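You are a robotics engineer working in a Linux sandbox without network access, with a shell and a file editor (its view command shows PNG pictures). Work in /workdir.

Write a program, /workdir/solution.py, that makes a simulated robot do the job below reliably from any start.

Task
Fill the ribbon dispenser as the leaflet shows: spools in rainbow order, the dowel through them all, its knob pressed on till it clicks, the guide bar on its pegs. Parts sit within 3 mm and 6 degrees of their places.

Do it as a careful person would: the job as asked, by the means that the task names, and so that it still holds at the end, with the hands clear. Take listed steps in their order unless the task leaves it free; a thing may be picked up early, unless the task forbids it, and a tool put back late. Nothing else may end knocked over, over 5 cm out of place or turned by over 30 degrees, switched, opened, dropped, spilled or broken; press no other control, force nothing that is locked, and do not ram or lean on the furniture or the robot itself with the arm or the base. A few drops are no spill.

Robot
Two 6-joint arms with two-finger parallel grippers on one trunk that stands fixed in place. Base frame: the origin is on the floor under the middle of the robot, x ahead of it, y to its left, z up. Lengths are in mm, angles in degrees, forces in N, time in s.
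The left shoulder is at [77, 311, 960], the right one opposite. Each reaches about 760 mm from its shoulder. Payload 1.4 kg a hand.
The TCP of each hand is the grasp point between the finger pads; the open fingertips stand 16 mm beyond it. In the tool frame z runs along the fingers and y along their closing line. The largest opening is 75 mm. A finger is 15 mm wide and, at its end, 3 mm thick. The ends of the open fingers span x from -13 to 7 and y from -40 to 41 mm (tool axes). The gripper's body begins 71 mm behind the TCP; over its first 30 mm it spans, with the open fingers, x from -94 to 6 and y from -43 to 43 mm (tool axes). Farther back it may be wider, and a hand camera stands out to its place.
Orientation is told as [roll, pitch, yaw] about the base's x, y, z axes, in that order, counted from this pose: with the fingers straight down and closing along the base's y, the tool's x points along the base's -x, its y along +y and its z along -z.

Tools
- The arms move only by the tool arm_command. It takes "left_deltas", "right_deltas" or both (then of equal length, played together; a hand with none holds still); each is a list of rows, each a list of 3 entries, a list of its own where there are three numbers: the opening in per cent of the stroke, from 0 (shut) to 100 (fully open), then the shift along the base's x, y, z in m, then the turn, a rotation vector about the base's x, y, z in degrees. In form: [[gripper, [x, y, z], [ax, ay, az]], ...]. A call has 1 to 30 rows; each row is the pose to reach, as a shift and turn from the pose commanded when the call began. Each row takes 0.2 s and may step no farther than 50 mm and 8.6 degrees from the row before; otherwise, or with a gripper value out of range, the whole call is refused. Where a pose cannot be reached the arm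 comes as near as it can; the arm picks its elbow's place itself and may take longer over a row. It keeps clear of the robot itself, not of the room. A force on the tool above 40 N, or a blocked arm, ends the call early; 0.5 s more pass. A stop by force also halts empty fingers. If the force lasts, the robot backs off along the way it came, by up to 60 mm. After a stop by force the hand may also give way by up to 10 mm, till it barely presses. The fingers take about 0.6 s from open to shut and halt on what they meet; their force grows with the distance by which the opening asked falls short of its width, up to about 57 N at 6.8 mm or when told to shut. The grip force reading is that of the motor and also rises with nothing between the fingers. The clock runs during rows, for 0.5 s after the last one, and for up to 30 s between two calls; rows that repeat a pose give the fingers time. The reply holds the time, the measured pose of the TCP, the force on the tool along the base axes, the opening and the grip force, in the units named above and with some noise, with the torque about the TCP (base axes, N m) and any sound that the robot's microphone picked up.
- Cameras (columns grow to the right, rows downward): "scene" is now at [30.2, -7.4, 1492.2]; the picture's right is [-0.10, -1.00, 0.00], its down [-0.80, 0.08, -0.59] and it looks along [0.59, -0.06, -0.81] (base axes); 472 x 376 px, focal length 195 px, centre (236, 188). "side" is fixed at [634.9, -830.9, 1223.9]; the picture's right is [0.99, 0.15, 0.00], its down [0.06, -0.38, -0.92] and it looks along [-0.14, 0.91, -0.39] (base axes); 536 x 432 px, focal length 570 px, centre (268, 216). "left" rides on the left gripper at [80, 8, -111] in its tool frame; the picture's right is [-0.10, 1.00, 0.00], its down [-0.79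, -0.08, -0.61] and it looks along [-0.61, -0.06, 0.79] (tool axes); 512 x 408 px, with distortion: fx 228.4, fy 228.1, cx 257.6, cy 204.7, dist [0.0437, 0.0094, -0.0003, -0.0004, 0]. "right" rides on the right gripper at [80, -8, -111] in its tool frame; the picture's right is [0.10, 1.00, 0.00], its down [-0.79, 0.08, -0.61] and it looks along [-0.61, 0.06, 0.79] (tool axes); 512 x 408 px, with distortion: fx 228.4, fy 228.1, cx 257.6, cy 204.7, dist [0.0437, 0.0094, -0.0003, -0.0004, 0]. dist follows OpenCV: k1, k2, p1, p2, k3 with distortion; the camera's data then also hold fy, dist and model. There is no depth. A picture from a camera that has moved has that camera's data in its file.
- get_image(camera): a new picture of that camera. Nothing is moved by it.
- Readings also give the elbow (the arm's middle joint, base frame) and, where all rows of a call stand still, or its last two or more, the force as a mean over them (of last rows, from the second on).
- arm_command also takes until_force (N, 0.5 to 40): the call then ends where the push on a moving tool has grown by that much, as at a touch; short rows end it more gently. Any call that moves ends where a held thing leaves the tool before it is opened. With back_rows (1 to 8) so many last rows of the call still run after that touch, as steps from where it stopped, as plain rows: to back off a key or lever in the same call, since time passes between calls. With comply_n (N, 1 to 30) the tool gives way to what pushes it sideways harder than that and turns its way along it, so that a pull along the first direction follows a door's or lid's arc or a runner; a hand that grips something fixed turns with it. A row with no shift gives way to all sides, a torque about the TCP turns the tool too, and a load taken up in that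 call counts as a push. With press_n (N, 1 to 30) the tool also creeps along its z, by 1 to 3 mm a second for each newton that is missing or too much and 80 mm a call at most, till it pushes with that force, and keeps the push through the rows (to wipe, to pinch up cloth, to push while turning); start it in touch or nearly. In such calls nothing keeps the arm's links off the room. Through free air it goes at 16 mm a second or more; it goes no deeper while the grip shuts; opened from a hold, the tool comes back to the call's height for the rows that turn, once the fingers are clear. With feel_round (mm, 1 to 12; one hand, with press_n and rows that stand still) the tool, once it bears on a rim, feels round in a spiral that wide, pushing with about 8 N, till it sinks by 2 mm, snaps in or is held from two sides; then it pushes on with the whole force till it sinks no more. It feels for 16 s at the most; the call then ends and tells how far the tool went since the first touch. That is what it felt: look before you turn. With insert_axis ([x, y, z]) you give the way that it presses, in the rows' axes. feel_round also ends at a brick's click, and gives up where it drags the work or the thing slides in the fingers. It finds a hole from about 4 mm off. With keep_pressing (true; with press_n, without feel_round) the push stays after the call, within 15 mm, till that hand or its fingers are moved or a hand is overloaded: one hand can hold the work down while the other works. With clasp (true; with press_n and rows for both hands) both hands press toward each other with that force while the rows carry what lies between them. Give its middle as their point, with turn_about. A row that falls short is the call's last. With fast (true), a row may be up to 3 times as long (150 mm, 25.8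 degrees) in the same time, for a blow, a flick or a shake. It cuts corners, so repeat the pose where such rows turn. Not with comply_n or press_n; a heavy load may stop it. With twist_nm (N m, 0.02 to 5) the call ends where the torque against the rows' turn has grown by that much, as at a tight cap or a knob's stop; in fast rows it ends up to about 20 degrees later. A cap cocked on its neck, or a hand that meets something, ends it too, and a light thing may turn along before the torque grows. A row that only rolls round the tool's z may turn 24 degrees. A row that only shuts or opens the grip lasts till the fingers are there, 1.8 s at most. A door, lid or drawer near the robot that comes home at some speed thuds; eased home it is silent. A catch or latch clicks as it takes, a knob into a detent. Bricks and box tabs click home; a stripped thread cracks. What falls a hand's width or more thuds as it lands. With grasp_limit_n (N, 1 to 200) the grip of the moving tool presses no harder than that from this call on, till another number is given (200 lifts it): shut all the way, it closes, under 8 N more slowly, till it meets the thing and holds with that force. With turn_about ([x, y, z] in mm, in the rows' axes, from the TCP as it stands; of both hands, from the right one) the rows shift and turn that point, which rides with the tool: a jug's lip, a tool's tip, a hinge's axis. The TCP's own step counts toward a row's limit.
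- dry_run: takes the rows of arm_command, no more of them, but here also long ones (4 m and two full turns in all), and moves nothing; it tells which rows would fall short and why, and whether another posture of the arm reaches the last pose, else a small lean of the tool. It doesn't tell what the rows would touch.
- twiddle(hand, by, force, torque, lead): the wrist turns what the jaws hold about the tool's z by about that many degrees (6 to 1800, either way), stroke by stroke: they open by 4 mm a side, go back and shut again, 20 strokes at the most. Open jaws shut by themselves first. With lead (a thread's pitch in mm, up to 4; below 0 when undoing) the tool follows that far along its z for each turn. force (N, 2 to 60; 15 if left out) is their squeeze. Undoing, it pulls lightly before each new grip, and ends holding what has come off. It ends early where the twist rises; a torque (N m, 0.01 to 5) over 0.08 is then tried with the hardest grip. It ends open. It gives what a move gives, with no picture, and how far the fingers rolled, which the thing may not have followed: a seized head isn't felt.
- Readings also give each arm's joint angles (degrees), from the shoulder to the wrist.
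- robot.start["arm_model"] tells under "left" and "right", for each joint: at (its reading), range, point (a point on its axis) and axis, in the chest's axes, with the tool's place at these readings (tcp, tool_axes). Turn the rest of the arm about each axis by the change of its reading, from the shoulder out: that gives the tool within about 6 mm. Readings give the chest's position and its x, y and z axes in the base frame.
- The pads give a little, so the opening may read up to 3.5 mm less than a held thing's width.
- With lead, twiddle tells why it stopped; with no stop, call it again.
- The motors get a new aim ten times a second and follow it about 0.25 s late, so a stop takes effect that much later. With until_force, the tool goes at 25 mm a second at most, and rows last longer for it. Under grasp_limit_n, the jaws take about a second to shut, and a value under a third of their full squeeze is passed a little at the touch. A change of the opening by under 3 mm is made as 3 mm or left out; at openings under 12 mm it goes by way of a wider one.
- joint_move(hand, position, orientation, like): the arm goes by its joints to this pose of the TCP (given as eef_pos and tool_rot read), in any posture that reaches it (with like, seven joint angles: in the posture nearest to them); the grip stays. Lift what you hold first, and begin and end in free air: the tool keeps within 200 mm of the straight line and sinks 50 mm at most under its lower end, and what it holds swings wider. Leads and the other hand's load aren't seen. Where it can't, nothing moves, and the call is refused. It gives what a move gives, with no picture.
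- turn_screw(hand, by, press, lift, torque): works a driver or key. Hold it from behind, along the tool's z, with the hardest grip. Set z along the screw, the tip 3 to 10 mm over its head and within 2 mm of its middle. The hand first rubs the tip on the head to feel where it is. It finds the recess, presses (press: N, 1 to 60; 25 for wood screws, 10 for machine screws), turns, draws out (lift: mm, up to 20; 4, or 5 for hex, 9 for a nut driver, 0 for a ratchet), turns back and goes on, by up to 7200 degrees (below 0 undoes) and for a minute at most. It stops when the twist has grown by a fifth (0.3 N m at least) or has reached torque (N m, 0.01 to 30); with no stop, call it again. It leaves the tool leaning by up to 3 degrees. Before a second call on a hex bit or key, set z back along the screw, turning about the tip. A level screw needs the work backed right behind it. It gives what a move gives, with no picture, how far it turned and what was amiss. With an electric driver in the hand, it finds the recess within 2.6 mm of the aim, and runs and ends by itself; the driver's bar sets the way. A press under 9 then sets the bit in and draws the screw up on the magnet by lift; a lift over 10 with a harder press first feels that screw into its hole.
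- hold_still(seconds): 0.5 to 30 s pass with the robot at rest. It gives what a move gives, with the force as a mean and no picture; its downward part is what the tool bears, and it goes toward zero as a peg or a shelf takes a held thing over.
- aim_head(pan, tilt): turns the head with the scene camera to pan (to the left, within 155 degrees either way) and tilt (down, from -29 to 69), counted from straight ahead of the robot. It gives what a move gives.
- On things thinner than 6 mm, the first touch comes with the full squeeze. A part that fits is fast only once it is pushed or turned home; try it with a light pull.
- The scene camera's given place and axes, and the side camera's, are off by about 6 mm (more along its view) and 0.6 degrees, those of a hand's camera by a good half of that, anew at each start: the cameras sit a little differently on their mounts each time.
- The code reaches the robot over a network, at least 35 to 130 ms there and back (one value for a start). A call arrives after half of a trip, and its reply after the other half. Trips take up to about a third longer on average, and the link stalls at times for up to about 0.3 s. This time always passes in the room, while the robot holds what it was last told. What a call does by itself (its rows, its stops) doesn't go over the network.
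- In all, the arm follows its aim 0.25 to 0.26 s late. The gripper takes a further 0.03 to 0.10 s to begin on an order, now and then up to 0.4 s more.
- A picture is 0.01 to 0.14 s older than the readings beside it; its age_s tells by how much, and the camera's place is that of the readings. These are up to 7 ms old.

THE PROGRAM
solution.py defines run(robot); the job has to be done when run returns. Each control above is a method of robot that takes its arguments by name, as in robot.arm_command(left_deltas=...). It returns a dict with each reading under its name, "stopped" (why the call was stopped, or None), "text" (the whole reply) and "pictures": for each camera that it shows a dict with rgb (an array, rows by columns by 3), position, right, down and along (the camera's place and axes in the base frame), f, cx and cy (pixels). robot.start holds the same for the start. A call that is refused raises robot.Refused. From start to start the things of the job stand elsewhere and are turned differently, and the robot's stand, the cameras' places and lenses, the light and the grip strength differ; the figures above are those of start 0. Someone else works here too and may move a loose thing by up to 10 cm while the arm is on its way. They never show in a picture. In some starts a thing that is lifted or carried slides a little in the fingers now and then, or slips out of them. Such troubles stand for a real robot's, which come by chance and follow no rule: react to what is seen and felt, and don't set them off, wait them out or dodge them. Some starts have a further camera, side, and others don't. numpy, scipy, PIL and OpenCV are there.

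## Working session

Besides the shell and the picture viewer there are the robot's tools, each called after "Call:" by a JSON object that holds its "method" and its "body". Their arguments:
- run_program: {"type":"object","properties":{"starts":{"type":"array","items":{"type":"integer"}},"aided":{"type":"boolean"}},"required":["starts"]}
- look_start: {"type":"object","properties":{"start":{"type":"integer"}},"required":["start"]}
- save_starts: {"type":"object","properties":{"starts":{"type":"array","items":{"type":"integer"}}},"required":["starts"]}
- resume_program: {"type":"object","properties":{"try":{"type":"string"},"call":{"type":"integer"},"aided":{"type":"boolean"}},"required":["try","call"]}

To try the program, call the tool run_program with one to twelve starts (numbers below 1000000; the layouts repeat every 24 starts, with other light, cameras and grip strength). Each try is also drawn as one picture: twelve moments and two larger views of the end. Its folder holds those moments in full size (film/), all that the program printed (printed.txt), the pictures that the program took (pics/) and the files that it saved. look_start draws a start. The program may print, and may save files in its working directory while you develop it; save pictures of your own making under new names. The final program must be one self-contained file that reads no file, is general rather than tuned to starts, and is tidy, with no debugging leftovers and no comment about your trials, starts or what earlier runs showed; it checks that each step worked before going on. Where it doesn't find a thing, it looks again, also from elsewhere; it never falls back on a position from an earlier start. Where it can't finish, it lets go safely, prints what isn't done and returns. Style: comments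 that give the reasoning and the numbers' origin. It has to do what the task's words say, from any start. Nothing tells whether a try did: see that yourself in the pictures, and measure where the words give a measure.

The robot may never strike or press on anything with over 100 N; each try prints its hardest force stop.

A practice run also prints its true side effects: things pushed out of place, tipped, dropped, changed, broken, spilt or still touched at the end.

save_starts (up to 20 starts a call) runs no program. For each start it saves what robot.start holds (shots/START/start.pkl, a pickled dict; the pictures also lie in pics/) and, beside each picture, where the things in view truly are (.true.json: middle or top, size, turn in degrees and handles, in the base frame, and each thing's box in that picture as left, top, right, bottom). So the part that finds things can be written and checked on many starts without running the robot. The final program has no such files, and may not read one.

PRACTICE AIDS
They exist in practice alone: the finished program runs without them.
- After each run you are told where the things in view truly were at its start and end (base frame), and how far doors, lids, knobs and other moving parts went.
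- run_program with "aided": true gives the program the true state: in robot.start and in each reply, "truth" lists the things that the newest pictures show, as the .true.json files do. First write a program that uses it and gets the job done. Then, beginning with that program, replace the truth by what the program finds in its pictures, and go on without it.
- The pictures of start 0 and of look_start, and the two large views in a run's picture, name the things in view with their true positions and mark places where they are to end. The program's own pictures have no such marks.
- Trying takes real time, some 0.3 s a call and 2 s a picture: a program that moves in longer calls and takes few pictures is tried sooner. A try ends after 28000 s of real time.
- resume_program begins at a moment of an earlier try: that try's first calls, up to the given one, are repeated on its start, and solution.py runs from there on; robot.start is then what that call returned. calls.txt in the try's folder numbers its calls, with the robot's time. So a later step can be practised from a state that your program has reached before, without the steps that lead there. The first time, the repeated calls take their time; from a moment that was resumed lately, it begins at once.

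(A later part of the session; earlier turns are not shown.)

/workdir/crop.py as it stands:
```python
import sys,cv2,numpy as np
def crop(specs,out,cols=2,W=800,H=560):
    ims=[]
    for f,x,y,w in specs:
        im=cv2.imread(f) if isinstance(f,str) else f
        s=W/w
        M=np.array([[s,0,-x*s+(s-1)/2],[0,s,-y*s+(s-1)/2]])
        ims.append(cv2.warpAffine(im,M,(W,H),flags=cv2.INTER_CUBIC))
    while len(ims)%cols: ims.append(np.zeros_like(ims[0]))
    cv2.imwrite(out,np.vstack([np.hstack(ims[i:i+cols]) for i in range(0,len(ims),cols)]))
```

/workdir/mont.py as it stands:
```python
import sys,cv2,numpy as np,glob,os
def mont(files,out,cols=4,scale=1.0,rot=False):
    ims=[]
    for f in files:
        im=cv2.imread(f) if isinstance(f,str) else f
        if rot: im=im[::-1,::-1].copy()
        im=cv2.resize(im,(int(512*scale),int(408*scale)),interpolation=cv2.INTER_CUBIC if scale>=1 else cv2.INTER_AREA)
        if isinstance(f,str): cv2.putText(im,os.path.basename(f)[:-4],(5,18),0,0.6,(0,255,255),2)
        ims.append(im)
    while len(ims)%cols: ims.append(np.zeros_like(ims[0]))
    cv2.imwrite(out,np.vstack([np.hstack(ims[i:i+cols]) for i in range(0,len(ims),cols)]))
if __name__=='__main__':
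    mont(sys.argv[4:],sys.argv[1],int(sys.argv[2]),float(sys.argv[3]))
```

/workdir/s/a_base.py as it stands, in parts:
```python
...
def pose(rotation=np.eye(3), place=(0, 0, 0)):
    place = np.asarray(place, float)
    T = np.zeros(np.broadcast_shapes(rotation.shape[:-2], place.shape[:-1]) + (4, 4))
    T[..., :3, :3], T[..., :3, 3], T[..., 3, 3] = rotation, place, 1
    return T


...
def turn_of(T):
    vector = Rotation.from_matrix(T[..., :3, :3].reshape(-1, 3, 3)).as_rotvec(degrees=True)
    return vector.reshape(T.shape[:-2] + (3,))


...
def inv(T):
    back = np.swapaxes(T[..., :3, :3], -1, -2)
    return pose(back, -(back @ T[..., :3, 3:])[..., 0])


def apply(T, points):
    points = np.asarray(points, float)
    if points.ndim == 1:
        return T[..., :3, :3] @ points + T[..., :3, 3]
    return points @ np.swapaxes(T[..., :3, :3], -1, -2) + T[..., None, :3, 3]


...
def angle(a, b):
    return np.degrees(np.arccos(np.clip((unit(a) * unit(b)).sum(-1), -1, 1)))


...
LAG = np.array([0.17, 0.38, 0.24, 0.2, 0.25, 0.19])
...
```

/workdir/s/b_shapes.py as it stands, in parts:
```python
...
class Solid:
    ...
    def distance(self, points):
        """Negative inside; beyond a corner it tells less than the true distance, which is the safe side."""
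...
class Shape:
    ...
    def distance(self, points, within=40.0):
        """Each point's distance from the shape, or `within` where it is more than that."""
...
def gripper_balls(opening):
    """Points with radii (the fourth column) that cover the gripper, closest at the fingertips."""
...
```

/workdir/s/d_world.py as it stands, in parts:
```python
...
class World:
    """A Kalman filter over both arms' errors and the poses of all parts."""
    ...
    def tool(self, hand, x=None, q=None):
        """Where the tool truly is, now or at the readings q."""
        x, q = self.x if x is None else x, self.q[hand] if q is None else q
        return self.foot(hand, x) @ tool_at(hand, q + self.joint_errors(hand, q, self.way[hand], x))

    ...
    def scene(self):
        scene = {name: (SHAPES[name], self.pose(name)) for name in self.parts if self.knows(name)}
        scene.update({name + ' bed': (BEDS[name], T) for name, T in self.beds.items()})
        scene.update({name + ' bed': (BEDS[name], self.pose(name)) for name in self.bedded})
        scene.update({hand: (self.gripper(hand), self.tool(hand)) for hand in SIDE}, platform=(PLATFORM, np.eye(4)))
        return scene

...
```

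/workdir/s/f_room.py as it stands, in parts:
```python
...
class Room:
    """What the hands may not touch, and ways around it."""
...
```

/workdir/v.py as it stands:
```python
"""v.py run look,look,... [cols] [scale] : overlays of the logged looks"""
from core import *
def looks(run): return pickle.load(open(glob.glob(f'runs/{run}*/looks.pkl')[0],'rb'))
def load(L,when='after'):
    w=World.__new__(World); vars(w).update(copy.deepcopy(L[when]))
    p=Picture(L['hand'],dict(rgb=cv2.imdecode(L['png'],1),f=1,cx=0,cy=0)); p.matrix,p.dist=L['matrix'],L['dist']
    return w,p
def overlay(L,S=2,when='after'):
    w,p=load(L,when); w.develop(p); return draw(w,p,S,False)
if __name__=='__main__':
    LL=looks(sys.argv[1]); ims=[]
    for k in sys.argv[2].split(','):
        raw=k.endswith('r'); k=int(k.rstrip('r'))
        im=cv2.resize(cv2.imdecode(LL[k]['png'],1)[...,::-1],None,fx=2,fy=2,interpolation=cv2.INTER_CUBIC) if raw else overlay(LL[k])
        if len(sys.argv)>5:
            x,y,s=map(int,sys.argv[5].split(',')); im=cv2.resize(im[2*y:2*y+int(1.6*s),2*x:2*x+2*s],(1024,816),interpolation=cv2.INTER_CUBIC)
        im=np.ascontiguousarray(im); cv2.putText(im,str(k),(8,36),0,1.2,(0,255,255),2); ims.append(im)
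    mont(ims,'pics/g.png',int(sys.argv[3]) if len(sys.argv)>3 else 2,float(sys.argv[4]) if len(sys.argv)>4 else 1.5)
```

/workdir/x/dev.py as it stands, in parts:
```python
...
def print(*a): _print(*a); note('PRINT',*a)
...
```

```bash
cd /workdir && export OMP_NUM_THREADS=1 && cat core.py | head -60; cat > /tmp/q.py <<'E'
from v import *
LL=looks('020_start1'); M=pickle.load(open('runs/020_start1/moves.pkl','rb'))
for k,calls in((31,(81,82)),(34,(97,98)),(37,(113,114)),(40,(126,127))):
    w,p=load(LL[k]); room=Room(w)
    for m in M:
        if m['n'] in calls:
            T=w.tool('left',q=m['q']); G=w.tool('left',q=m['cmd'])
            B=gripper_balls(44.); P=apply(T,B[:,:3])
            print(m['n'],'tcp',T[:3,3].round(1),'cmd',G[:3,3].round(1),'z',T[:3,2].round(2),'x',T[:3,0].round(2),'table gap',(P[:,2]-B[:,3]-740).min().round(1),B[(P[:,2]-B[:,3]).argmin()], 'short',(inv(T)@G)[:3,3].round(1), turn_of(inv(T)@G).round(1))
            for n,(sh,pl) in w.scene().items():
                if n in('left','knob'): continue
                d=sh.distance(apply(inv(pl),P))-B[:,3]
                if d.min()<15: print('    ',n,d.min().round(1),B[d.argmin()])
E
python3 - < /tmp/q.py; python3 v.py 020_start1 31,31r 2 1.5
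```

```text
import sys,pickle,json,time,glob,os
for f in sorted(glob.glob('/workdir/s/[a-y]_*.py')): exec(compile(open(f).read(),f,'exec'))
np.set_printoptions(precision=2,suppress=True,linewidth=190)
from mont import mont
from crop import crop
def Tof(r,h): return pose(Rotation.from_euler('xyz', r[h + '_tool_rot'], degrees=True).as_matrix(), r[h + '_eef_pos'])@FINGERS_DOWN
def draw(w,p,S=2,blind=True):
    im=np.clip(p.rgb,0,255).astype(np.uint8)[...,::-1].copy()
    if blind:
        e=cv2.morphologyEx(p.blind,cv2.MORPH_GRADIENT,np.ones((2,2)))>0; im[e]=(255,0,255)
    im=cv2.resize(im,None,fx=S,fy=S,interpolation=cv2.INTER_CUBIC); cam=w.camera(p.hand); sc=w.scene()
    for n in w.parts:
        pts=w.probes(p,n,cam,sc)[0]
        if len(pts):
            for u in p.project(apply(inv(cam)@sc[n][1],pts)): cv2.circle(im,tuple(np.round((u*S+(S-1)/2)*8).astype(int)),7,(0,255,0),-1,cv2.LINE_AA,3)
    return im
NAMES={'dispenser cradle':'cradle','guide bar':'bar','end knob':'knob','spool dowel':'dowel',**{c+' satin spool':c for c in RAINBOW}}
def middle(w,n):
    return apply(w.pose(n),{'cradle':[0,0,33.5],'dowel':[-98,0,0]}.get(n,[0,0,0]))
def pics(run):
    """yields (hand, data, readings{hand:q}, openings) for each picture of a log"""
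    log=pickle.load(open(f'runs/{run}/log.pkl','rb')); last=log[0][2]
    truth={NAMES[t['name']]:t for _,_,r in log for t in r.get('truth',[]) if t['name'] in NAMES}
    out=[(h,last['pictures'][h],last) for h in SIDE]
    for n,kw,r in log:
        if 'left_eef_pos' in r: last=r
        if n=='get_image' and kw['camera'] in SIDE: out.append((kw['camera'],r['pictures'][kw['camera']],last))
    return out,truth
def feed(w,r):
    for h in SIDE:
        q=joints_at(h,Tof(r,h)); w.arm_moved(h,q,np.clip(w.way[h]+(q-w.q[h])/0.5,-1,1)); w.opening[h]=r[h+'_opening']
RUNS=['009_start%d'%i for i in (1,2,3,4,5,6,8,9,16,19)]
DEBUG=lambda *a:None
def truth_world(P,tr):
    w=World({h:Tof(P[0][2],h) for h in SIDE})
    for n,t in tr.items():
        c=np.array(t['centre']); yaw=t['yaw']
        if n=='cradle': T=turn(yaw*Z,[*c[:2],740])
        elif n=='bar': T=turn(yaw*Z,c)
        elif n=='knob': T=turn(90*Y,c)
        elif n=='dowel': continue
        else:
            a,b=('green','red') if n in('green','red','purple') else ('blue','yellow')
            d=np.array(tr[a]['centre'])-tr[b]['centre']; T=turn(np.degrees(np.arctan2(d[1],d[0]))*Z,c)
        w.put(n,'table',T,along(T,spread([0.5,0.5,0.3],[.3,.3,1])))
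        if n in RAINBOW: w.bedded.add(n)
    return w
def layout_world(s):
    tr=pickle.load(open('/workdir/layouts.pkl','rb'))[s]; r=pickle.load(open(f'/workdir/shots/{s}/start.pkl','rb'))
    tr={n:t for n,t in tr.items() if n in SHAPES}
    if 'orange' not in tr: tr['orange']={'centre':2*np.array(tr['blue']['centre'])-tr['yellow']['centre'],'yaw':0}
    w=truth_world([(0,0,r)],tr); T=turn((tr['dowel']['yaw']-27)*Z,tr['dowel']['centre'])@shift(98*X); w.put('dowel','table',T,spread(1,1)); w.bedded.add('dowel')
    room=Room(w)
    for n in w.parts: room.widen(apply(w.pose(n),SHAPES[n].corners))
    room.widen(apply(w.pose('cradle'),[[340,11,37],[-150,11,37]]))
    return w,room
def full(s,done=7):
    w,room=layout_world(s)
    for n in w.parts: room.admit(n)
    for n in STEPS[:done]: w.put(n,'cradle',w.pose('cradle')@HOMES[n],spread(.5,.5))
81 tcp [581.9 292.7 761.1] cmd [579.7 286.1 752.3] z [ 0.27 -0.62 -0.74] x [ 0.19 -0.71  0.67] table gap 2.8 [-7. 24. 16.  0.] short [-1.6  4.8 10. ] [-0.5  0.3  0.5]
     cradle 0.0 [ -44.    0. -115.   40.]
     orange 0.0 [ -44.    0. -115.   40.]
     green 0.0 [ -44.    0. -115.   40.]
     bar 0.0 [ -44.    0. -115.   40.]
     red 0.0 [ -44.    0. -115.   40.]
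     dowel 0.0 [ -44.    0. -115.   40.]
     yellow 0.0 [ -44.    0. -115.   40.]
     blue 0.0 [ -44.    0. -115.   40.]
     purple 0.0 [ -44.    0. -115.   40.]
     dowel bed 0.0 [ -44.    0. -115.   40.]
     orange bed 0.0 [ -44.    0. -115.   40.]
     purple bed 0.0 [ -44.    0. -115.   40.]
     green bed 0.0 [ -44.    0. -115.   40.]
     blue bed 0.0 [ -44.    0. -115.   40.]
     yellow bed 0.0 [ -44.    0. -115.   40.]
     red bed 0.0 [ -44.    0. -115.   40.]
     right 0.0 [ -44.    0. -115.   40.]
     platform 0.0 [ -44.    0. -115.   40.]
82 tcp [582.  292.7 761.3] cmd [577.  285.4 750.4] z [ 0.27 -0.62 -0.74] x [ 0.19 -0.71  0.67] table gap 3.0 [-7. 24. 16.  0.] short [-3.1  8.  11.2] [-1.2  0.2  0.4]
     cradle 0.0 [ -44.    0. -115.   40.]
     orange 0.0 [ -44.    0. -115.   40.]
     green 0.0 [ -44.    0. -115.   40.]
     bar 0.0 [ -44.    0. -115.   40.]
     red 0.0 [ -44.    0. -115.   40.]
     dowel 0.0 [ -44.    0. -115.   40.]
     yellow 0.0 [ -44.    0. -115.   40.]
     blue 0.0 [ -44.    0. -115.   40.]
     purple 0.0 [ -44.    0. -115.   40.]
     dowel bed 0.0 [ -44.    0. -115.   40.]
     orange bed 0.0 [ -44.    0. -115.   40.]
     purple bed 0.0 [ -44.    0. -115.   40.]
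     green bed 0.0 [ -44.    0. -115.   40.]
     blue bed 0.0 [ -44.    0. -115.   40.]
     yellow bed 0.0 [ -44.    0. -115.   40.]
     red bed 0.0 [ -44.    0. -115.   40.]
     right 0.0 [ -44.    0. -115.   40.]
     platform 0.0 [ -44.    0. -115.   40.]
97 tcp [578.9 295.9 759.9] cmd [576.3 286.2 749.5] z [ 0.17 -0.65 -0.74] x [ 0.11 -0.73  0.67] table gap 2.0 [-7. 24. 16.  0.] short [-0.2  5.  13.6] [-0.7  0.1  0.6]
     cradle 0.0 [ -44.    0. -115.   40.]
     orange 0.0 [ -44.    0. -115.   40.]
     green 0.0 [ -44.    0. -115.   40.]
     bar 0.0 [ -44.    0. -115.   40.]
     red 0.0 [ -44.    0. -115.   40.]
     dowel 0.0 [ -44.    0. -115.   40.]
     yellow 0.0 [ -44.    0. -115.   40.]
     blue 0.0 [ -44.    0. -115.   40.]
     purple 0.0 [ -44.    0. -115.   40.]
     dowel bed 0.0 [ -44.    0. -115.   40.]
     orange bed 0.0 [ -44.    0. -115.   40.]
     purple bed 0.0 [ -44.    0. -115.   40.]
     green bed 0.0 [ -44.    0. -115.   40.]
     blue bed 0.0 [ -44.    0. -115.   40.]
     yellow bed 0.0 [ -44.    0. -115.   40.]
     red bed 0.0 [ -44.    0. -115.   40.]
     right 0.0 [ -44.    0. -115.   40.]
     platform 0.0 [ -44.    0. -115.   40.]
98 tcp [579.2 295.8 759.6] cmd [576.1 286.4 749.1] z [ 0.18 -0.65 -0.74] x [ 0.11 -0.73  0.67] table gap 1.7 [-7. 24. 16.  0.] short [-0.5  5.5 13.3] [-0.8  0.2  0.9]
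     cradle 0.0 [ -44.    0. -115.   40.]
     orange 0.0 [ -44.    0. -115.   40.]
     green 0.0 [ -44.    0. -115.   40.]
     bar 0.0 [ -44.    0. -115.   40.]
     red 0.0 [ -44.    0. -115.   40.]
     dowel 0.0 [ -44.    0. -115.   40.]
     yellow 0.0 [ -44.    0. -115.   40.]
     blue 0.0 [ -44.    0. -115.   40.]
     purple 0.0 [ -44.    0. -115.   40.]
     dowel bed 0.0 [ -44.    0. -115.   40.]
     orange bed 0.0 [ -44.    0. -115.   40.]
     purple bed 0.0 [ -44.    0. -115.   40.]
     green bed 0.0 [ -44.    0. -115.   40.]
     blue bed 0.0 [ -44.    0. -115.   40.]
     yellow bed 0.0 [ -44.    0. -115.   40.]
     red bed 0.0 [ -44.    0. -115.   40.]
     right 0.0 [ -44.    0. -115.   40.]
     platform 0.0 [ -44.    0. -115.   40.]
113 tcp [579.2 296.1 760. ] cmd [576.3 286.7 750. ] z [ 0.18 -0.65 -0.74] x [ 0.09 -0.74  0.67] table gap 1.7 [-7. 24. 16.  0.] short [ 0.1  5.3 13. ] [-0.9  0.7 -0.1]
     cradle 0.0 [ -44.    0. -115.   40.]
     orange 0.0 [ -44.    0. -115.   40.]
     green 0.0 [ -44.    0. -115.   40.]
     bar 0.0 [ -44.    0. -115.   40.]
     red 0.0 [ -44.    0. -115.   40.]
     dowel 0.0 [ -44.    0. -115.   40.]
     yellow 0.0 [ -44.    0. -115.   40.]
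     blue 0.0 [ -44.    0. -115.   40.]
     purple 0.0 [ -44.    0. -115.   40.]
     dowel bed 0.0 [ -44.    0. -115.   40.]
     orange bed 0.0 [ -44.    0. -115.   40.]
     purple bed 0.0 [ -44.    0. -115.   40.]
     green bed 0.0 [ -44.    0. -115.   40.]
     blue bed 0.0 [ -44.    0. -115.   40.]
     yellow bed 0.0 [ -44.    0. -115.   40.]
     red bed 0.0 [ -44.    0. -115.   40.]
     right 0.0 [ -44.    0. -115.   40.]
     platform 0.0 [ -44.    0. -115.   40.]
114 tcp [579.2 296.  760. ] cmd [576.3 286.7 750. ] z [ 0.18 -0.65 -0.74] x [ 0.09 -0.74  0.67] table gap 1.7 [-7. 24. 16.  0.] short [-0.   5.3 12.9] [-0.9  0.7 -0.1]
     cradle 0.0 [ -44.    0. -115.   40.]
     orange 0.0 [ -44.    0. -115.   40.]
     green 0.0 [ -44.    0. -115.   40.]
     bar 0.0 [ -44.    0. -115.   40.]
     red 0.0 [ -44.    0. -115.   40.]
     dowel 0.0 [ -44.    0. -115.   40.]
     yellow 0.0 [ -44.    0. -115.   40.]
     blue 0.0 [ -44.    0. -115.   40.]
     purple 0.0 [ -44.    0. -115.   40.]
     dowel bed 0.0 [ -44.    0. -115.   40.]
     orange bed 0.0 [ -44.    0. -115.   40.]
     purple bed 0.0 [ -44.    0. -115.   40.]
     green bed 0.0 [ -44.    0. -115.   40.]
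     blue bed 0.0 [ -44.    0. -115.   40.]
     yellow bed 0.0 [ -44.    0. -115.   40.]
     red bed 0.0 [ -44.    0. -115.   40.]
     right 0.0 [ -44.    0. -115.   40.]
     platform 0.0 [ -44.    0. -115.   40.]
126 tcp [582.7 301.7 761.2] cmd [578.2 289.9 750.1] z [ 0.28 -0.61 -0.74] x [ 0.2  -0.72  0.67] table gap 2.8 [-7. 24. 16.  0.] short [ 0.2  9.  14.2] [-1.3  0.3  0.7]
     cradle 0.0 [ -44.    0. -115.   40.]
     orange 0.0 [ -44.    0. -115.   40.]
     green 0.0 [ -44.    0. -115.   40.]
     bar 0.0 [ -44.    0. -115.   40.]
     red 0.0 [ -44.    0. -115.   40.]
     dowel 0.0 [ -44.    0. -115.   40.]
     yellow 0.0 [ -44.    0. -115.   40.]
     blue 0.0 [ -44.    0. -115.   40.]
     purple 0.0 [ -44.    0. -115.   40.]
     dowel bed 0.0 [ -44.    0. -115.   40.]
     orange bed 0.0 [ -44.    0. -115.   40.]
     purple bed 0.0 [ -44.    0. -115.   40.]
     green bed 0.0 [ -44.    0. -115.   40.]
     blue bed 0.0 [ -44.    0. -115.   40.]
     yellow bed 0.0 [ -44.    0. -115.   40.]
     red bed 0.0 [ -44.    0. -115.   40.]
     right 0.0 [ -44.    0. -115.   40.]
     platform 0.0 [ -44.    0. -115.   40.]
127 tcp [582.8 301.4 761.5] cmd [578.  289.  751.3] z [ 0.28 -0.61 -0.74] x [ 0.2  -0.72  0.67] table gap 3.0 [-7. 24. 16.  0.] short [ 1.2  9.5 13.8] [-1.5  0.7  0.7]
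     cradle 0.0 [ -44.    0. -115.   40.]
     orange 0.0 [ -44.    0. -115.   40.]
     green 0.0 [ -44.    0. -115.   40.]
     bar 0.0 [ -44.    0. -115.   40.]
     red 0.0 [ -44.    0. -115.   40.]
     dowel 0.0 [ -44.    0. -115.   40.]
     yellow 0.0 [ -44.    0. -115.   40.]
     blue 0.0 [ -44.    0. -115.   40.]
     purple 0.0 [ -44.    0. -115.   40.]
     dowel bed 0.0 [ -44.    0. -115.   40.]
     orange bed 0.0 [ -44.    0. -115.   40.]
     purple bed 0.0 [ -44.    0. -115.   40.]
     green bed 0.0 [ -44.    0. -115.   40.]
     blue bed 0.0 [ -44.    0. -115.   40.]
     yellow bed 0.0 [ -44.    0. -115.   40.]
     red bed 0.0 [ -44.    0. -115.   40.]
     right 0.0 [ -44.    0. -115.   40.]
     platform 0.0 [ -44.    0. -115.   40.]
```

View /workdir/runs/020_start1/film.png

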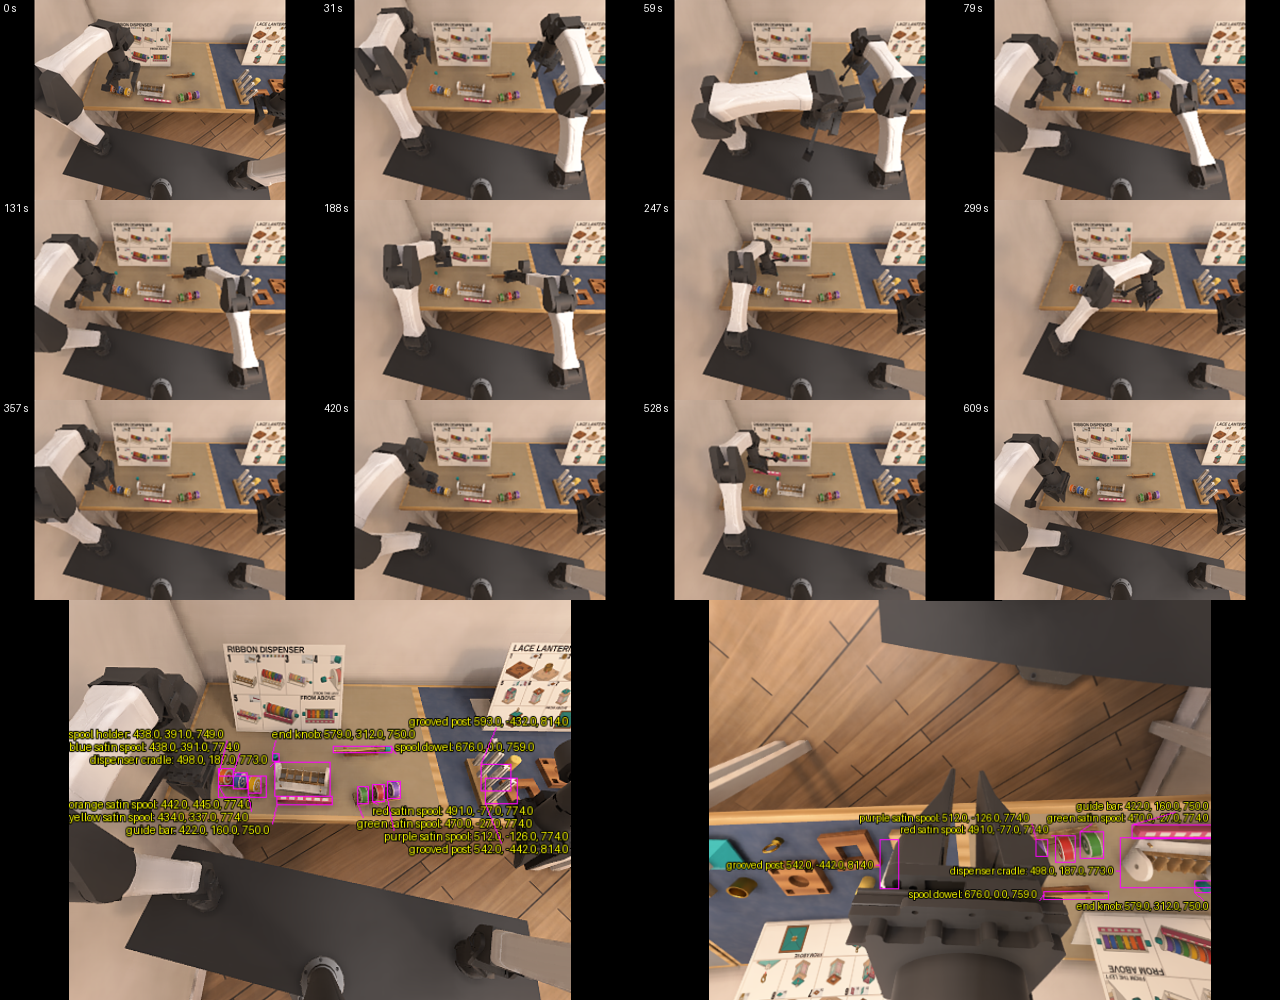

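```bash
cd /workdir && export OMP_NUM_THREADS=1 && grep -n "LAG\b\|^STIFF" s/a_base.py | head; cat > /tmp/q.py <<'E'
from v import *
LL=looks('020_start1'); M=pickle.load(open('runs/020_start1/moves.pkl','rb'))
for k,calls in((31,(79,81,82)),(34,(95,97,98))):
    w,p=load(LL[k]); room=Room(w)
    print('knob',w.pose('knob')[:3,3].round(1),w.pose('knob')[:3,0].round(2), 'cradle',w.pose('cradle')[:3,3].round(1))
    for m in M:
        if m['n'] in calls:
            T=w.tool('left',q=m['q']); G=w.tool('left',q=m['cmd']-LAG*m['way'])
            print(m['n'],'tcp',T[:3,3].round(1),'goal',G[:3,3].round(1),'knob in tool',apply(inv(T),w.pose('knob')[:3,3]).round(1),'in goal',apply(inv(G),w.pose('knob')[:3,3]).round(1),'dq',(m['cmd']-m['q']).round(2),'q',m['q'].round(0))
            B=gripper_balls(44.); P=apply(T,B[:,:3]); o=np.argsort(P[:,2]-B[:,3])
            print('   low',[(B[i].tolist(),round(P[i,2]-B[i,3]-740,1)) for i in o if B[i,3]>0][:3])
E
python3 - < /tmp/q.py
```

```text
121:LAG = np.array([0.17, 0.38, 0.24, 0.2, 0.25, 0.19])
123:STIFFNESS = np.radians([80, 80, 80, 10, 10, 10])
knob [358.9 136.7 749.5] [-0. -0. -1.] cradle [479.6  86.9 740. ]
79 tcp [573.1 301.  769.8] goal [573.4 301.3 768.9] knob in tool [ 65.2 255.4  61.9] in goal [ 66.3 255.5  61.5] dq [ 0.13  0.65 -0.06 -0.13 -0.35  0.01] q [-19.  65.  71.  40.  48.  92.]
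   low [([-93.0, 42.0, -72.0, 5.0], np.float64(12.8)), ([-80.0, 30.0, -80.0, 16.0], np.float64(17.3)), ([-93.0, -42.0, -72.0, 5.0], np.float64(18.8))]
81 tcp [581.9 292.7 761.1] goal [579.1 287.9 753.8] knob in tool [ 61.1 261.5  45.5] in goal [ 65.4 255.9  39.9] dq [ 0.62  0.99  0.43 -1.27 -0.25 -0.14] q [-18.  66.  70.  37.  48.  95.]
   low [([-93.0, 42.0, -72.0, 5.0], np.float64(3.4)), ([-80.0, 30.0, -80.0, 16.0], np.float64(7.9)), ([-93.0, -42.0, -72.0, 5.0], np.float64(9.5))]
82 tcp [582.  292.7 761.3] goal [579.1 287.9 753.8] knob in tool [ 61.5 261.7  44.5] in goal [ 65.4 255.9  39.9] dq [ 0.61  1.22  0.43 -0.66 -0.26 -0.62] q [-18.  66.  71.  37.  48.  95.]
   low [([-93.0, 42.0, -72.0, 5.0], np.float64(3.3)), ([-80.0, 30.0, -80.0, 16.0], np.float64(7.9)), ([-93.0, -42.0, -72.0, 5.0], np.float64(9.9))]
knob [358.1 137.2 794.1] [ 0.  0. -1.] cradle [479.5  87.2 740. ]
95 tcp [573.  302.9 766.7] goal [573.3 302.5 767.9] knob in tool [120.1 239.2  52.3] in goal [119.5 239.   53.9] dq [ 0.26  0.62 -0.65  0.75 -0.07 -0.04] q [-19.  73.  55.  55.  48.  81.]
   low [([-93.0, 42.0, -72.0, 5.0], np.float64(9.4)), ([-80.0, 30.0, -80.0, 16.0], np.float64(13.8)), ([-93.0, -42.0, -72.0, 5.0], np.float64(14.8))]
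97 tcp [578.9 295.9 759.9] goal [578.  288.4 753.2] knob in tool [115.6 245.2  40. ] in goal [119.  240.3  31.5] dq [ 0.99  0.82  0.97 -1.7  -0.09  0.04] q [-18.  74.  55.  53.  48.  84.]
   low [([-93.0, 42.0, -72.0, 5.0], np.float64(2.8)), ([-80.0, 30.0, -80.0, 16.0], np.float64(7.2)), ([-93.0, -42.0, -72.0, 5.0], np.float64(7.7))]
98 tcp [579.2 295.8 759.6] goal [578.  288.4 753.2] knob in tool [115.6 245.6  39. ] in goal [119.  240.3  31.5] dq [ 0.93  0.92  0.8  -1.46 -0.15 -0.43] q [-18.  73.  55.  53.  48.  84.]
   low [([-93.0, 42.0, -72.0, 5.0], np.float64(2.9)), ([-80.0, 30.0, -80.0, 16.0], np.float64(7.3)), ([-93.0, -42.0, -72.0, 5.0], np.float64(7.8))]
```

View /workdir/pics/g.png

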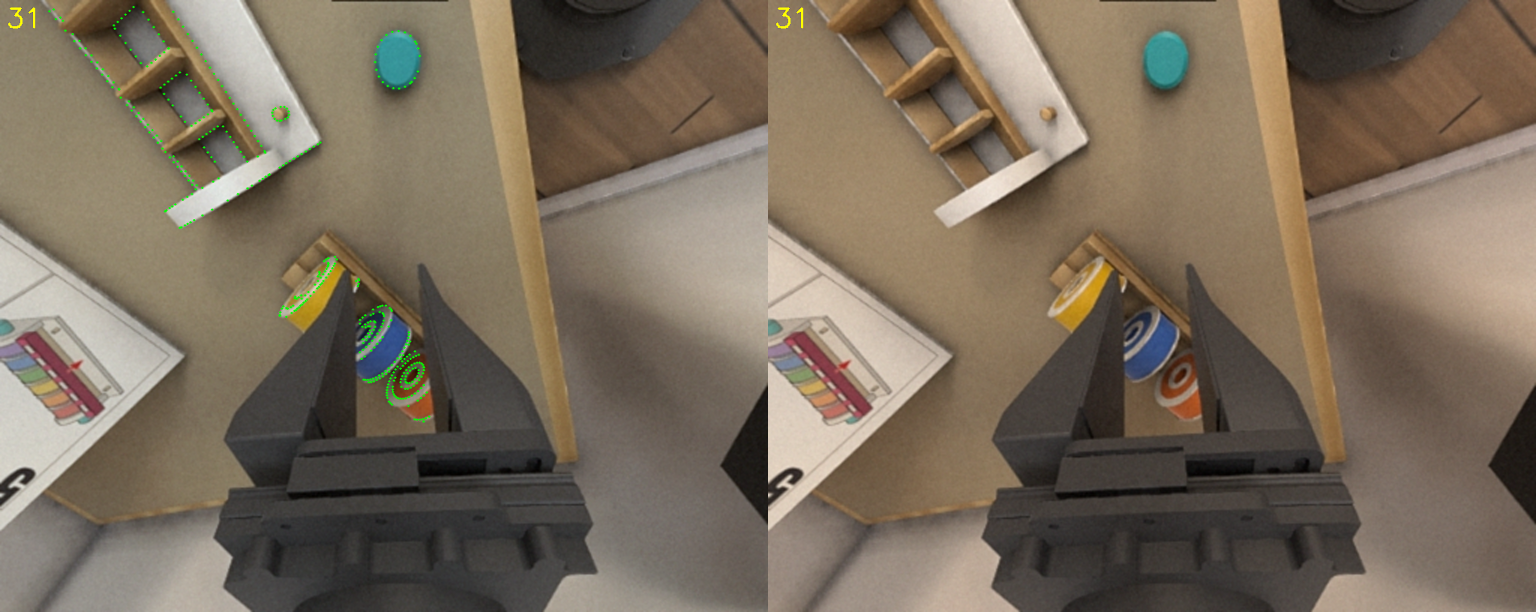

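```bash
cd /workdir && export OMP_NUM_THREADS=1 && sed -i "s#glob.glob(f'runs/{run}\*/looks.pkl')\[0\]#sorted(glob.glob(f'runs/{run}*/looks.pkl'),key=len)[0]#" v.py && python3 - < /tmp/q.py | sed 's/np.float64//g'; python3 v.py 020_start1 31,31r 2 1.5
```

```text
knob [578.3 297.8 749.9] [-0. -0. -1.] cradle [495.1 174.7 740. ]
79 tcp [570.9 313.9 777. ] goal [571.3 314.2 776.2] knob in tool [-6.5 -0.7 31.7] in goal [-5.9 -0.3 31.2] dq [ 0.13  0.65 -0.06 -0.13 -0.35  0.01] q [-19.  65.  71.  40.  48.  92.]
   low [([-93.0, -42.0, -72.0, 5.0], (17.5)), ([-93.0, 42.0, -72.0, 5.0], (17.8)), ([-80.0, -30.0, -80.0, 16.0], (21.4))]
81 tcp [579.6 306.  768.1] goal [577.  301.1 760.7] knob in tool [-7.9  4.4 17.8] in goal [-5.2  0.1 10.1] dq [ 0.62  0.99  0.43 -1.27 -0.25 -0.14] q [-18.  66.  70.  37.  48.  95.]
   low [([-93.0, -42.0, -72.0, 5.0], (8.1)), ([-93.0, 42.0, -72.0, 5.0], (8.3)), ([-80.0, -30.0, -80.0, 16.0], (12.0))]
82 tcp [579.7 306.  768.3] goal [577.  301.1 760.7] knob in tool [-8.1  4.6 17.9] in goal [-5.2  0.1 10.1] dq [ 0.61  1.22  0.43 -0.66 -0.26 -0.62] q [-18.  66.  71.  37.  48.  95.]
   low [([-93.0, 42.0, -72.0, 5.0], (8.3)), ([-93.0, -42.0, -72.0, 5.0], (8.5)), ([-80.0, 30.0, -80.0, 16.0], (12.2))]
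knob [578.  298.  750.3] [-0.  0. -1.] cradle [495.  174.6 740. ]
95 tcp [571.9 315.7 774.8] goal [572.3 315.3 776. ] knob in tool [-4.2 -1.2 30.5] in goal [-5.3 -1.2 31. ] dq [ 0.26  0.62 -0.65  0.75 -0.07 -0.04] q [-19.  73.  55.  55.  48.  81.]
   low [([-93.0, -42.0, -72.0, 5.0], (14.7)), ([-93.0, 42.0, -72.0, 5.0], (14.9)), ([-80.0, -30.0, -80.0, 16.0], (18.6))]
97 tcp [577.8 308.9 767.8] goal [577.  301.4 761. ] knob in tool [-5.   2.7 19.9] in goal [-5.1 -0.  10.1] dq [ 0.99  0.82  0.97 -1.7  -0.09  0.04] q [-18.  74.  55.  53.  48.  84.]
   low [([-93.0, -42.0, -72.0, 5.0], (7.6)), ([-93.0, 42.0, -72.0, 5.0], (8.3)), ([-80.0, -30.0, -80.0, 16.0], (11.5))]
98 tcp [578.  308.8 767.5] goal [577.  301.4 761. ] knob in tool [-4.8  2.9 19.5] in goal [-5.1 -0.  10.1] dq [ 0.93  0.92  0.8  -1.46 -0.15 -0.43] q [-18.  73.  55.  53.  48.  84.]
   low [([-93.0, -42.0, -72.0, 5.0], (7.7)), ([-93.0, 42.0, -72.0, 5.0], (8.4)), ([-80.0, -30.0, -80.0, 16.0], (11.6))]
```

View /workdir/pics/g.png

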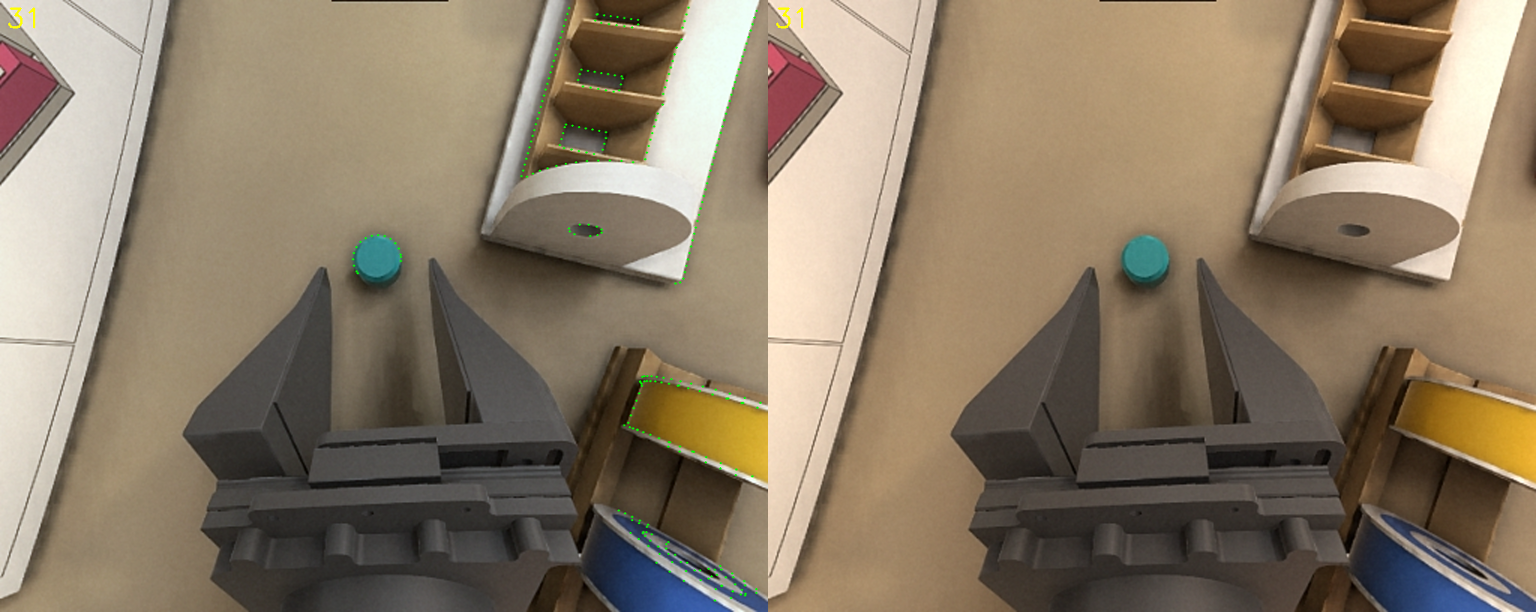

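```bash
cd /workdir && export OMP_NUM_THREADS=1 && cat > /tmp/q.py <<'E'
from v import *
body=np.array([(x,y,z) for x in np.linspace(-94,6,21) for y in np.linspace(-43,43,19) for z in np.linspace(-101,-71,7) if abs(x+44)>49 or abs(y)>42 or abs(z+86)>14])
def gaps(w,h,T):
    P=apply(T,body); out={}
    for n,(sh,pl) in w.scene().items():
        if n in(h,'knob'): continue
        d=sh.distance(apply(inv(pl),P))
        if d.min()<20: out[n]=(round(float(d.min()),1),body[d.argmin()].round(0).tolist())
    return out
for run in sorted(glob.glob('runs/019_*')+glob.glob('runs/020_*')):
    r=run[5:]
    try: LL=looks(r); M=pickle.load(open(run+'/moves.pkl','rb'))
    except Exception as e: continue
    ns=np.array([L['n'] for L in LL]); cache={}
    for m in M:
        k=np.searchsorted(ns,m['n'])-1
        if k<0: continue
        if k not in cache:
            w=World.__new__(World); vars(w).update(LL[k]['after']); cache[k]=w
        w=cache[k]; h=m['hand']
        T=w.tool(h,q=m['q']); G=w.tool(h,q=m['cmd']-LAG*m['way'])
        g=apply(G,body)[:,2].min()-740; t=apply(T,body)[:,2].min()-740
        if g<13 and not m['load'] and m['rows']>1: print(r,m['n'],h[0],'rows',m['rows'],'goal %.1f got %.1f'%(g,t),'tcp dz %.1f'%(T-G)[2,3],'lean %.0f'%angle(T[:3,2],-Z),'xz %.2f'%T[2,0],gaps(w,h,T))
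E
python3 - < /tmp/q.py | cut -c1-220
```

```text
019_start25 231 r rows 5 goal 6.3 got 10.6 tcp dz 4.8 lean 52 xz 0.74 {}
019_start25 232 r rows 12 goal 6.5 got 10.6 tcp dz 5.1 lean 52 xz 0.74 {}
019_start28 269 r rows 9 goal 6.7 got 10.8 tcp dz 4.8 lean 58 xz 0.45 {}
019_start28 270 r rows 12 goal 6.5 got 11.2 tcp dz 5.5 lean 58 xz 0.45 {}
019_start29 197 r rows 6 goal 7.0 got 10.2 tcp dz 3.1 lean 57 xz 0.45 {}
019_start29 198 r rows 12 goal 7.2 got 10.1 tcp dz 3.2 lean 58 xz 0.45 {}
019_start29 199 r rows 12 goal 5.7 got 10.0 tcp dz 5.0 lean 58 xz 0.45 {}
019_start29 200 r rows 12 goal 4.4 got 9.9 tcp dz 6.2 lean 58 xz 0.45 {}
019_start29 201 r rows 12 goal 3.4 got 9.8 tcp dz 7.1 lean 58 xz 0.45 {}
019_start29 202 r rows 12 goal 2.3 got 9.9 tcp dz 8.2 lean 58 xz 0.45 {}
019_start35 242 r rows 6 goal 7.0 got 10.4 tcp dz 5.1 lean 58 xz 0.45 {'red bed': (13.2, [-94.0, -14.0, -96.0]), 'green bed': (5.9, [-94.0, -14.0, -71.0])}
019_start35 243 r rows 12 goal 7.4 got 10.7 tcp dz 5.5 lean 59 xz 0.45 {'red bed': (12.4, [-94.0, -14.0, -96.0]), 'green bed': (6.4, [-94.0, -14.0, -71.0])}
019_start35 244 r rows 12 goal 6.8 got 10.7 tcp dz 6.2 lean 58 xz 0.46 {'red bed': (11.5, [-94.0, -14.0, -96.0]), 'green bed': (7.0, [-94.0, -19.0, -71.0])}
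019_start35 245 r rows 12 goal 6.1 got 10.3 tcp dz 6.5 lean 58 xz 0.45 {'red bed': (11.5, [-94.0, -14.0, -96.0]), 'green bed': (6.7, [-94.0, -19.0, -71.0])}
019_start35 246 r rows 12 goal 5.5 got 10.3 tcp dz 7.6 lean 58 xz 0.46 {'red bed': (11.4, [-94.0, -14.0, -96.0]), 'green bed': (6.6, [-94.0, -19.0, -71.0])}
019_start35 247 r rows 12 goal 5.3 got 10.4 tcp dz 8.0 lean 58 xz 0.46 {'red bed': (11.6, [-94.0, -14.0, -96.0]), 'green bed': (6.5, [-94.0, -19.0, -71.0])}
019_start35 317 r rows 6 goal 7.3 got 11.6 tcp dz 5.5 lean 58 xz 0.45 {'red bed': (11.2, [-94.0, -14.0, -91.0]), 'green bed': (6.6, [-94.0, -19.0, -71.0])}
019_start35 318 r rows 12 goal 7.7 got 11.5 tcp dz 5.1 lean 58 xz 0.45 {'red bed': (11.4, [-94.0, -14.0, -91.0]), 'green bed': (6.3, [-94.0, -19.0, -71.0])}
019_start35 319 r rows 12 goal 5.8 got 11.4 tcp dz 7.5 lean 58 xz 0.45 {'red bed': (10.9, [-94.0, -14.0, -91.0]), 'green bed': (7.0, [-94.0, -19.0, -71.0])}
019_start35 320 r rows 12 goal 4.2 got 11.3 tcp dz 9.6 lean 58 xz 0.45 {'red bed': (10.5, [-94.0, -14.0, -91.0]), 'green bed': (7.3, [-94.0, -19.0, -71.0])}
019_start35 321 r rows 12 goal 3.4 got 11.1 tcp dz 10.3 lean 58 xz 0.45 {'red bed': (11.2, [-94.0, -14.0, -91.0]), 'green bed': (6.7, [-94.0, -14.0, -71.0])}
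019_start35 322 r rows 12 goal 3.4 got 11.1 tcp dz 10.3 lean 58 xz 0.45 {'red bed': (11.2, [-94.0, -14.0, -91.0]), 'green bed': (6.7, [-94.0, -14.0, -71.0])}
019_start35 406 r rows 6 goal 10.4 got 9.5 tcp dz -0.8 lean 64 xz 0.25 {'red bed': (7.3, [-94.0, -19.0, -81.0]), 'green bed': (4.0, [-94.0, -24.0, -71.0])}
019_start35 529 r rows 6 goal 11.5 got 27.4 tcp dz 19.1 lean 55 xz 0.50 {'green bed': (18.2, [-94.0, 0.0, -71.0])}
019_start35 530 r rows 2 goal 11.5 got 27.4 tcp dz 19.4 lean 55 xz 0.50 {'green bed': (18.3, [-94.0, 0.0, -71.0])}
019_start40 255 r rows 7 goal 6.8 got 10.8 tcp dz 4.5 lean 58 xz 0.46 {'green bed': (18.7, [-44.0, -10.0, -71.0])}
019_start40 256 r rows 12 goal 6.8 got 11.2 tcp dz 5.5 lean 58 xz 0.46 {'green bed': (18.6, [-44.0, -10.0, -71.0])}
019_start40 257 r rows 12 goal 4.6 got 11.0 tcp dz 8.0 lean 58 xz 0.45 {'green bed': (18.1, [-44.0, -10.0, -71.0])}
019_start40 258 r rows 12 goal 3.4 got 11.0 tcp dz 9.3 lean 58 xz 0.45 {'green bed': (17.8, [-44.0, -10.0, -71.0])}
019_start40 259 r rows 12 goal 3.6 got 10.8 tcp dz 8.9 lean 58 xz 0.45 {'green bed': (18.0, [-44.0, -10.0, -71.0])}
019_start40 260 r rows 12 goal 3.1 got 11.0 tcp dz 9.8 lean 58 xz 0.45 {'green bed': (17.8, [-44.0, -10.0, -71.0])}
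019_start47 264 r rows 8 goal 6.6 got 10.3 tcp dz 4.2 lean 58 xz 0.46 {}
019_start47 265 r rows 12 goal 6.9 got 10.5 tcp dz 4.2 lean 58 xz 0.45 {}
019_start47 266 r rows 12 goal 5.1 got 10.3 tcp dz 6.4 lean 58 xz 0.46 {}
019_start47 267 r rows 12 goal 3.4 got 10.2 tcp dz 8.3 lean 58 xz 0.46 {}
019_start47 268 r rows 12 goal 2.5 got 10.3 tcp dz 9.2 lean 58 xz 0.45 {}
019_start47 269 r rows 12 goal 1.7 got 10.2 tcp dz 9.9 lean 58 xz 0.46 {}
020_start1 81 l rows 5 goal 4.4 got 11.7 tcp dz 7.3 lean 45 xz 0.71 {'orange': (13.6, [-94.0, 43.0, -101.0]), 'blue': (19.6, [-89.0, 43.0, -91.0]), 'blue bed': (18.1, [-94.0, 43.0, -101.0]), 'orange bed': (18.2, [-94.0, 
020_start1 82 l rows 2 goal 4.4 got 11.9 tcp dz 7.5 lean 45 xz 0.71 {'orange': (13.5, [-94.0, 43.0, -101.0]), 'blue': (19.5, [-79.0, 43.0, -101.0]), 'blue bed': (18.0, [-94.0, 43.0, -101.0]), 'orange bed': (18.1, [-94.0,
020_start1 97 l rows 5 goal 4.9 got 11.2 tcp dz 6.8 lean 45 xz 0.71 {}
020_start1 98 l rows 2 goal 4.9 got 11.3 tcp dz 6.5 lean 45 xz 0.70 {}
020_start1 113 l rows 5 goal 4.8 got 12.0 tcp dz 6.6 lean 45 xz 0.70 {}
020_start1 114 l rows 2 goal 4.8 got 12.0 tcp dz 6.6 lean 45 xz 0.70 {}
020_start1 126 l rows 5 goal 4.7 got 12.0 tcp dz 6.4 lean 44 xz 0.70 {'orange': (11.1, [-94.0, 43.0, -101.0]), 'blue': (19.8, [-79.0, 43.0, -91.0]), 'blue bed': (17.5, [-94.0, 43.0, -96.0]), 'orange bed': (15.7, [-94.0, 
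020_start1 127 l rows 2 goal 4.7 got 12.1 tcp dz 6.7 lean 45 xz 0.70 {'orange': (11.4, [-94.0, 43.0, -101.0]), 'blue bed': (17.8, [-94.0, 43.0, -96.0]), 'orange bed': (16.0, [-94.0, 43.0, -101.0])}
020_start57 142 r rows 9 goal 9.5 got 9.7 tcp dz 0.5 lean 68 xz 0.00 {}
020_start57 219 l rows 5 goal 10.0 got 12.3 tcp dz 2.2 lean 42 xz 0.67 {'orange bed': (15.3, [-89.0, 43.0, -71.0]), 'yellow bed': (19.8, [-94.0, 43.0, -101.0]), 'blue bed': (13.7, [-94.0, 43.0, -76.0])}
020_start57 233 r rows 7 goal 10.2 got 11.1 tcp dz 0.6 lean 64 xz 0.25 {'bar': (14.8, [1.0, -43.0, -71.0])}
020_start58 118 r rows 9 goal 9.0 got 9.3 tcp dz 0.3 lean 67 xz 0.00 {}
020_start58 186 l rows 5 goal 10.1 got 11.7 tcp dz 1.5 lean 42 xz 0.67 {'yellow bed': (10.1, [-94.0, -43.0, -101.0]), 'blue bed': (15.8, [-94.0, -43.0, -81.0])}
020_start58 200 r rows 6 goal 9.9 got 9.3 tcp dz -0.0 lean 65 xz 0.25 {'red bed': (6.4, [-14.0, -43.0, -76.0]), 'green bed': (6.7, [-9.0, -43.0, -71.0]), 'purple bed': (19.9, [-44.0, -43.0, -101.0])}
020_start59 247 r rows 6 goal 7.1 got 10.4 tcp dz 3.7 lean 57 xz 0.45 {'red bed': (9.6, [-94.0, -24.0, -86.0]), 'green bed': (2.9, [-94.0, -24.0, -71.0])}
020_start59 248 r rows 12 goal 7.3 got 10.3 tcp dz 4.0 lean 58 xz 0.45 {'red bed': (9.1, [-94.0, -24.0, -91.0]), 'green bed': (3.0, [-94.0, -24.0, -71.0])}
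020_start59 249 r rows 12 goal 6.0 got 10.2 tcp dz 5.7 lean 58 xz 0.45 {'red bed': (8.5, [-94.0, -24.0, -91.0]), 'green bed': (3.3, [-94.0, -24.0, -71.0])}
020_start59 250 r rows 12 goal 4.9 got 10.3 tcp dz 7.2 lean 58 xz 0.45 {'red bed': (8.9, [-94.0, -24.0, -91.0]), 'green bed': (3.2, [-94.0, -24.0, -71.0])}
020_start59 251 r rows 12 goal 4.0 got 10.3 tcp dz 8.2 lean 58 xz 0.45 {'red bed': (8.9, [-94.0, -24.0, -91.0]), 'green bed': (3.2, [-94.0, -24.0, -71.0])}
020_start59 252 r rows 12 goal 3.9 got 10.0 tcp dz 8.2 lean 58 xz 0.45 {'red bed': (9.0, [-94.0, -24.0, -91.0]), 'green bed': (3.0, [-94.0, -24.0, -71.0])}
020_start64 269 l rows 6 goal 9.8 got 23.2 tcp dz 11.9 lean 42 xz 0.66 {'bar': (3.9, [-94.0, -10.0, -71.0])}
020_start64 270 l rows 2 goal 9.8 got 16.0 tcp dz 6.5 lean 43 xz 0.68 {'bar': (3.6, [-94.0, -10.0, -81.0])}
020_start64 281 l rows 6 goal 9.9 got 12.3 tcp dz 2.2 lean 42 xz 0.67 {'bar': (3.6, [-94.0, -5.0, -81.0])}
020_start64 282 l rows 12 goal 10.0 got 12.5 tcp dz 2.1 lean 42 xz 0.67 {'bar': (2.9, [-94.0, -5.0, -81.0])}
020_start64 283 l rows 12 goal 8.8 got 12.4 tcp dz 3.4 lean 42 xz 0.68 {'bar': (3.1, [-94.0, -5.0, -81.0])}
020_start64 284 l rows 12 goal 8.1 got 12.4 tcp dz 3.1 lean 42 xz 0.67 {'bar': (3.3, [-94.0, -5.0, -81.0])}
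020_start64 298 r rows 7 goal 7.1 got 10.6 tcp dz 3.8 lean 57 xz 0.45 {'red bed': (11.3, [-94.0, 5.0, -71.0]), 'green bed': (12.2, [-89.0, 5.0, -71.0])}
020_start64 299 r rows 12 goal 7.1 got 10.8 tcp dz 4.3 lean 58 xz 0.45 {'red bed': (11.4, [-89.0, 0.0, -71.0]), 'green bed': (11.4, [-94.0, 5.0, -71.0])}
020_start64 300 r rows 12 goal 5.2 got 10.1 tcp dz 5.6 lean 58 xz 0.45 {'red bed': (11.4, [-89.0, 0.0, -71.0]), 'green bed': (11.0, [-94.0, 5.0, -71.0])}
020_start64 301 r rows 12 goal 4.1 got 10.0 tcp dz 6.8 lean 58 xz 0.45 {'red bed': (11.6, [-94.0, 5.0, -71.0]), 'green bed': (12.2, [-89.0, 5.0, -71.0])}
020_start64 302 r rows 12 goal 3.0 got 9.9 tcp dz 7.9 lean 58 xz 0.45 {'red bed': (11.1, [-94.0, 5.0, -71.0]), 'green bed': (11.8, [-89.0, 5.0, -71.0])}
020_start64 303 r rows 12 goal 3.0 got 9.9 tcp dz 7.9 lean 58 xz 0.45 {'red bed': (11.3, [-94.0, 5.0, -71.0]), 'green bed': (12.0, [-94.0, 5.0, -71.0])}
```

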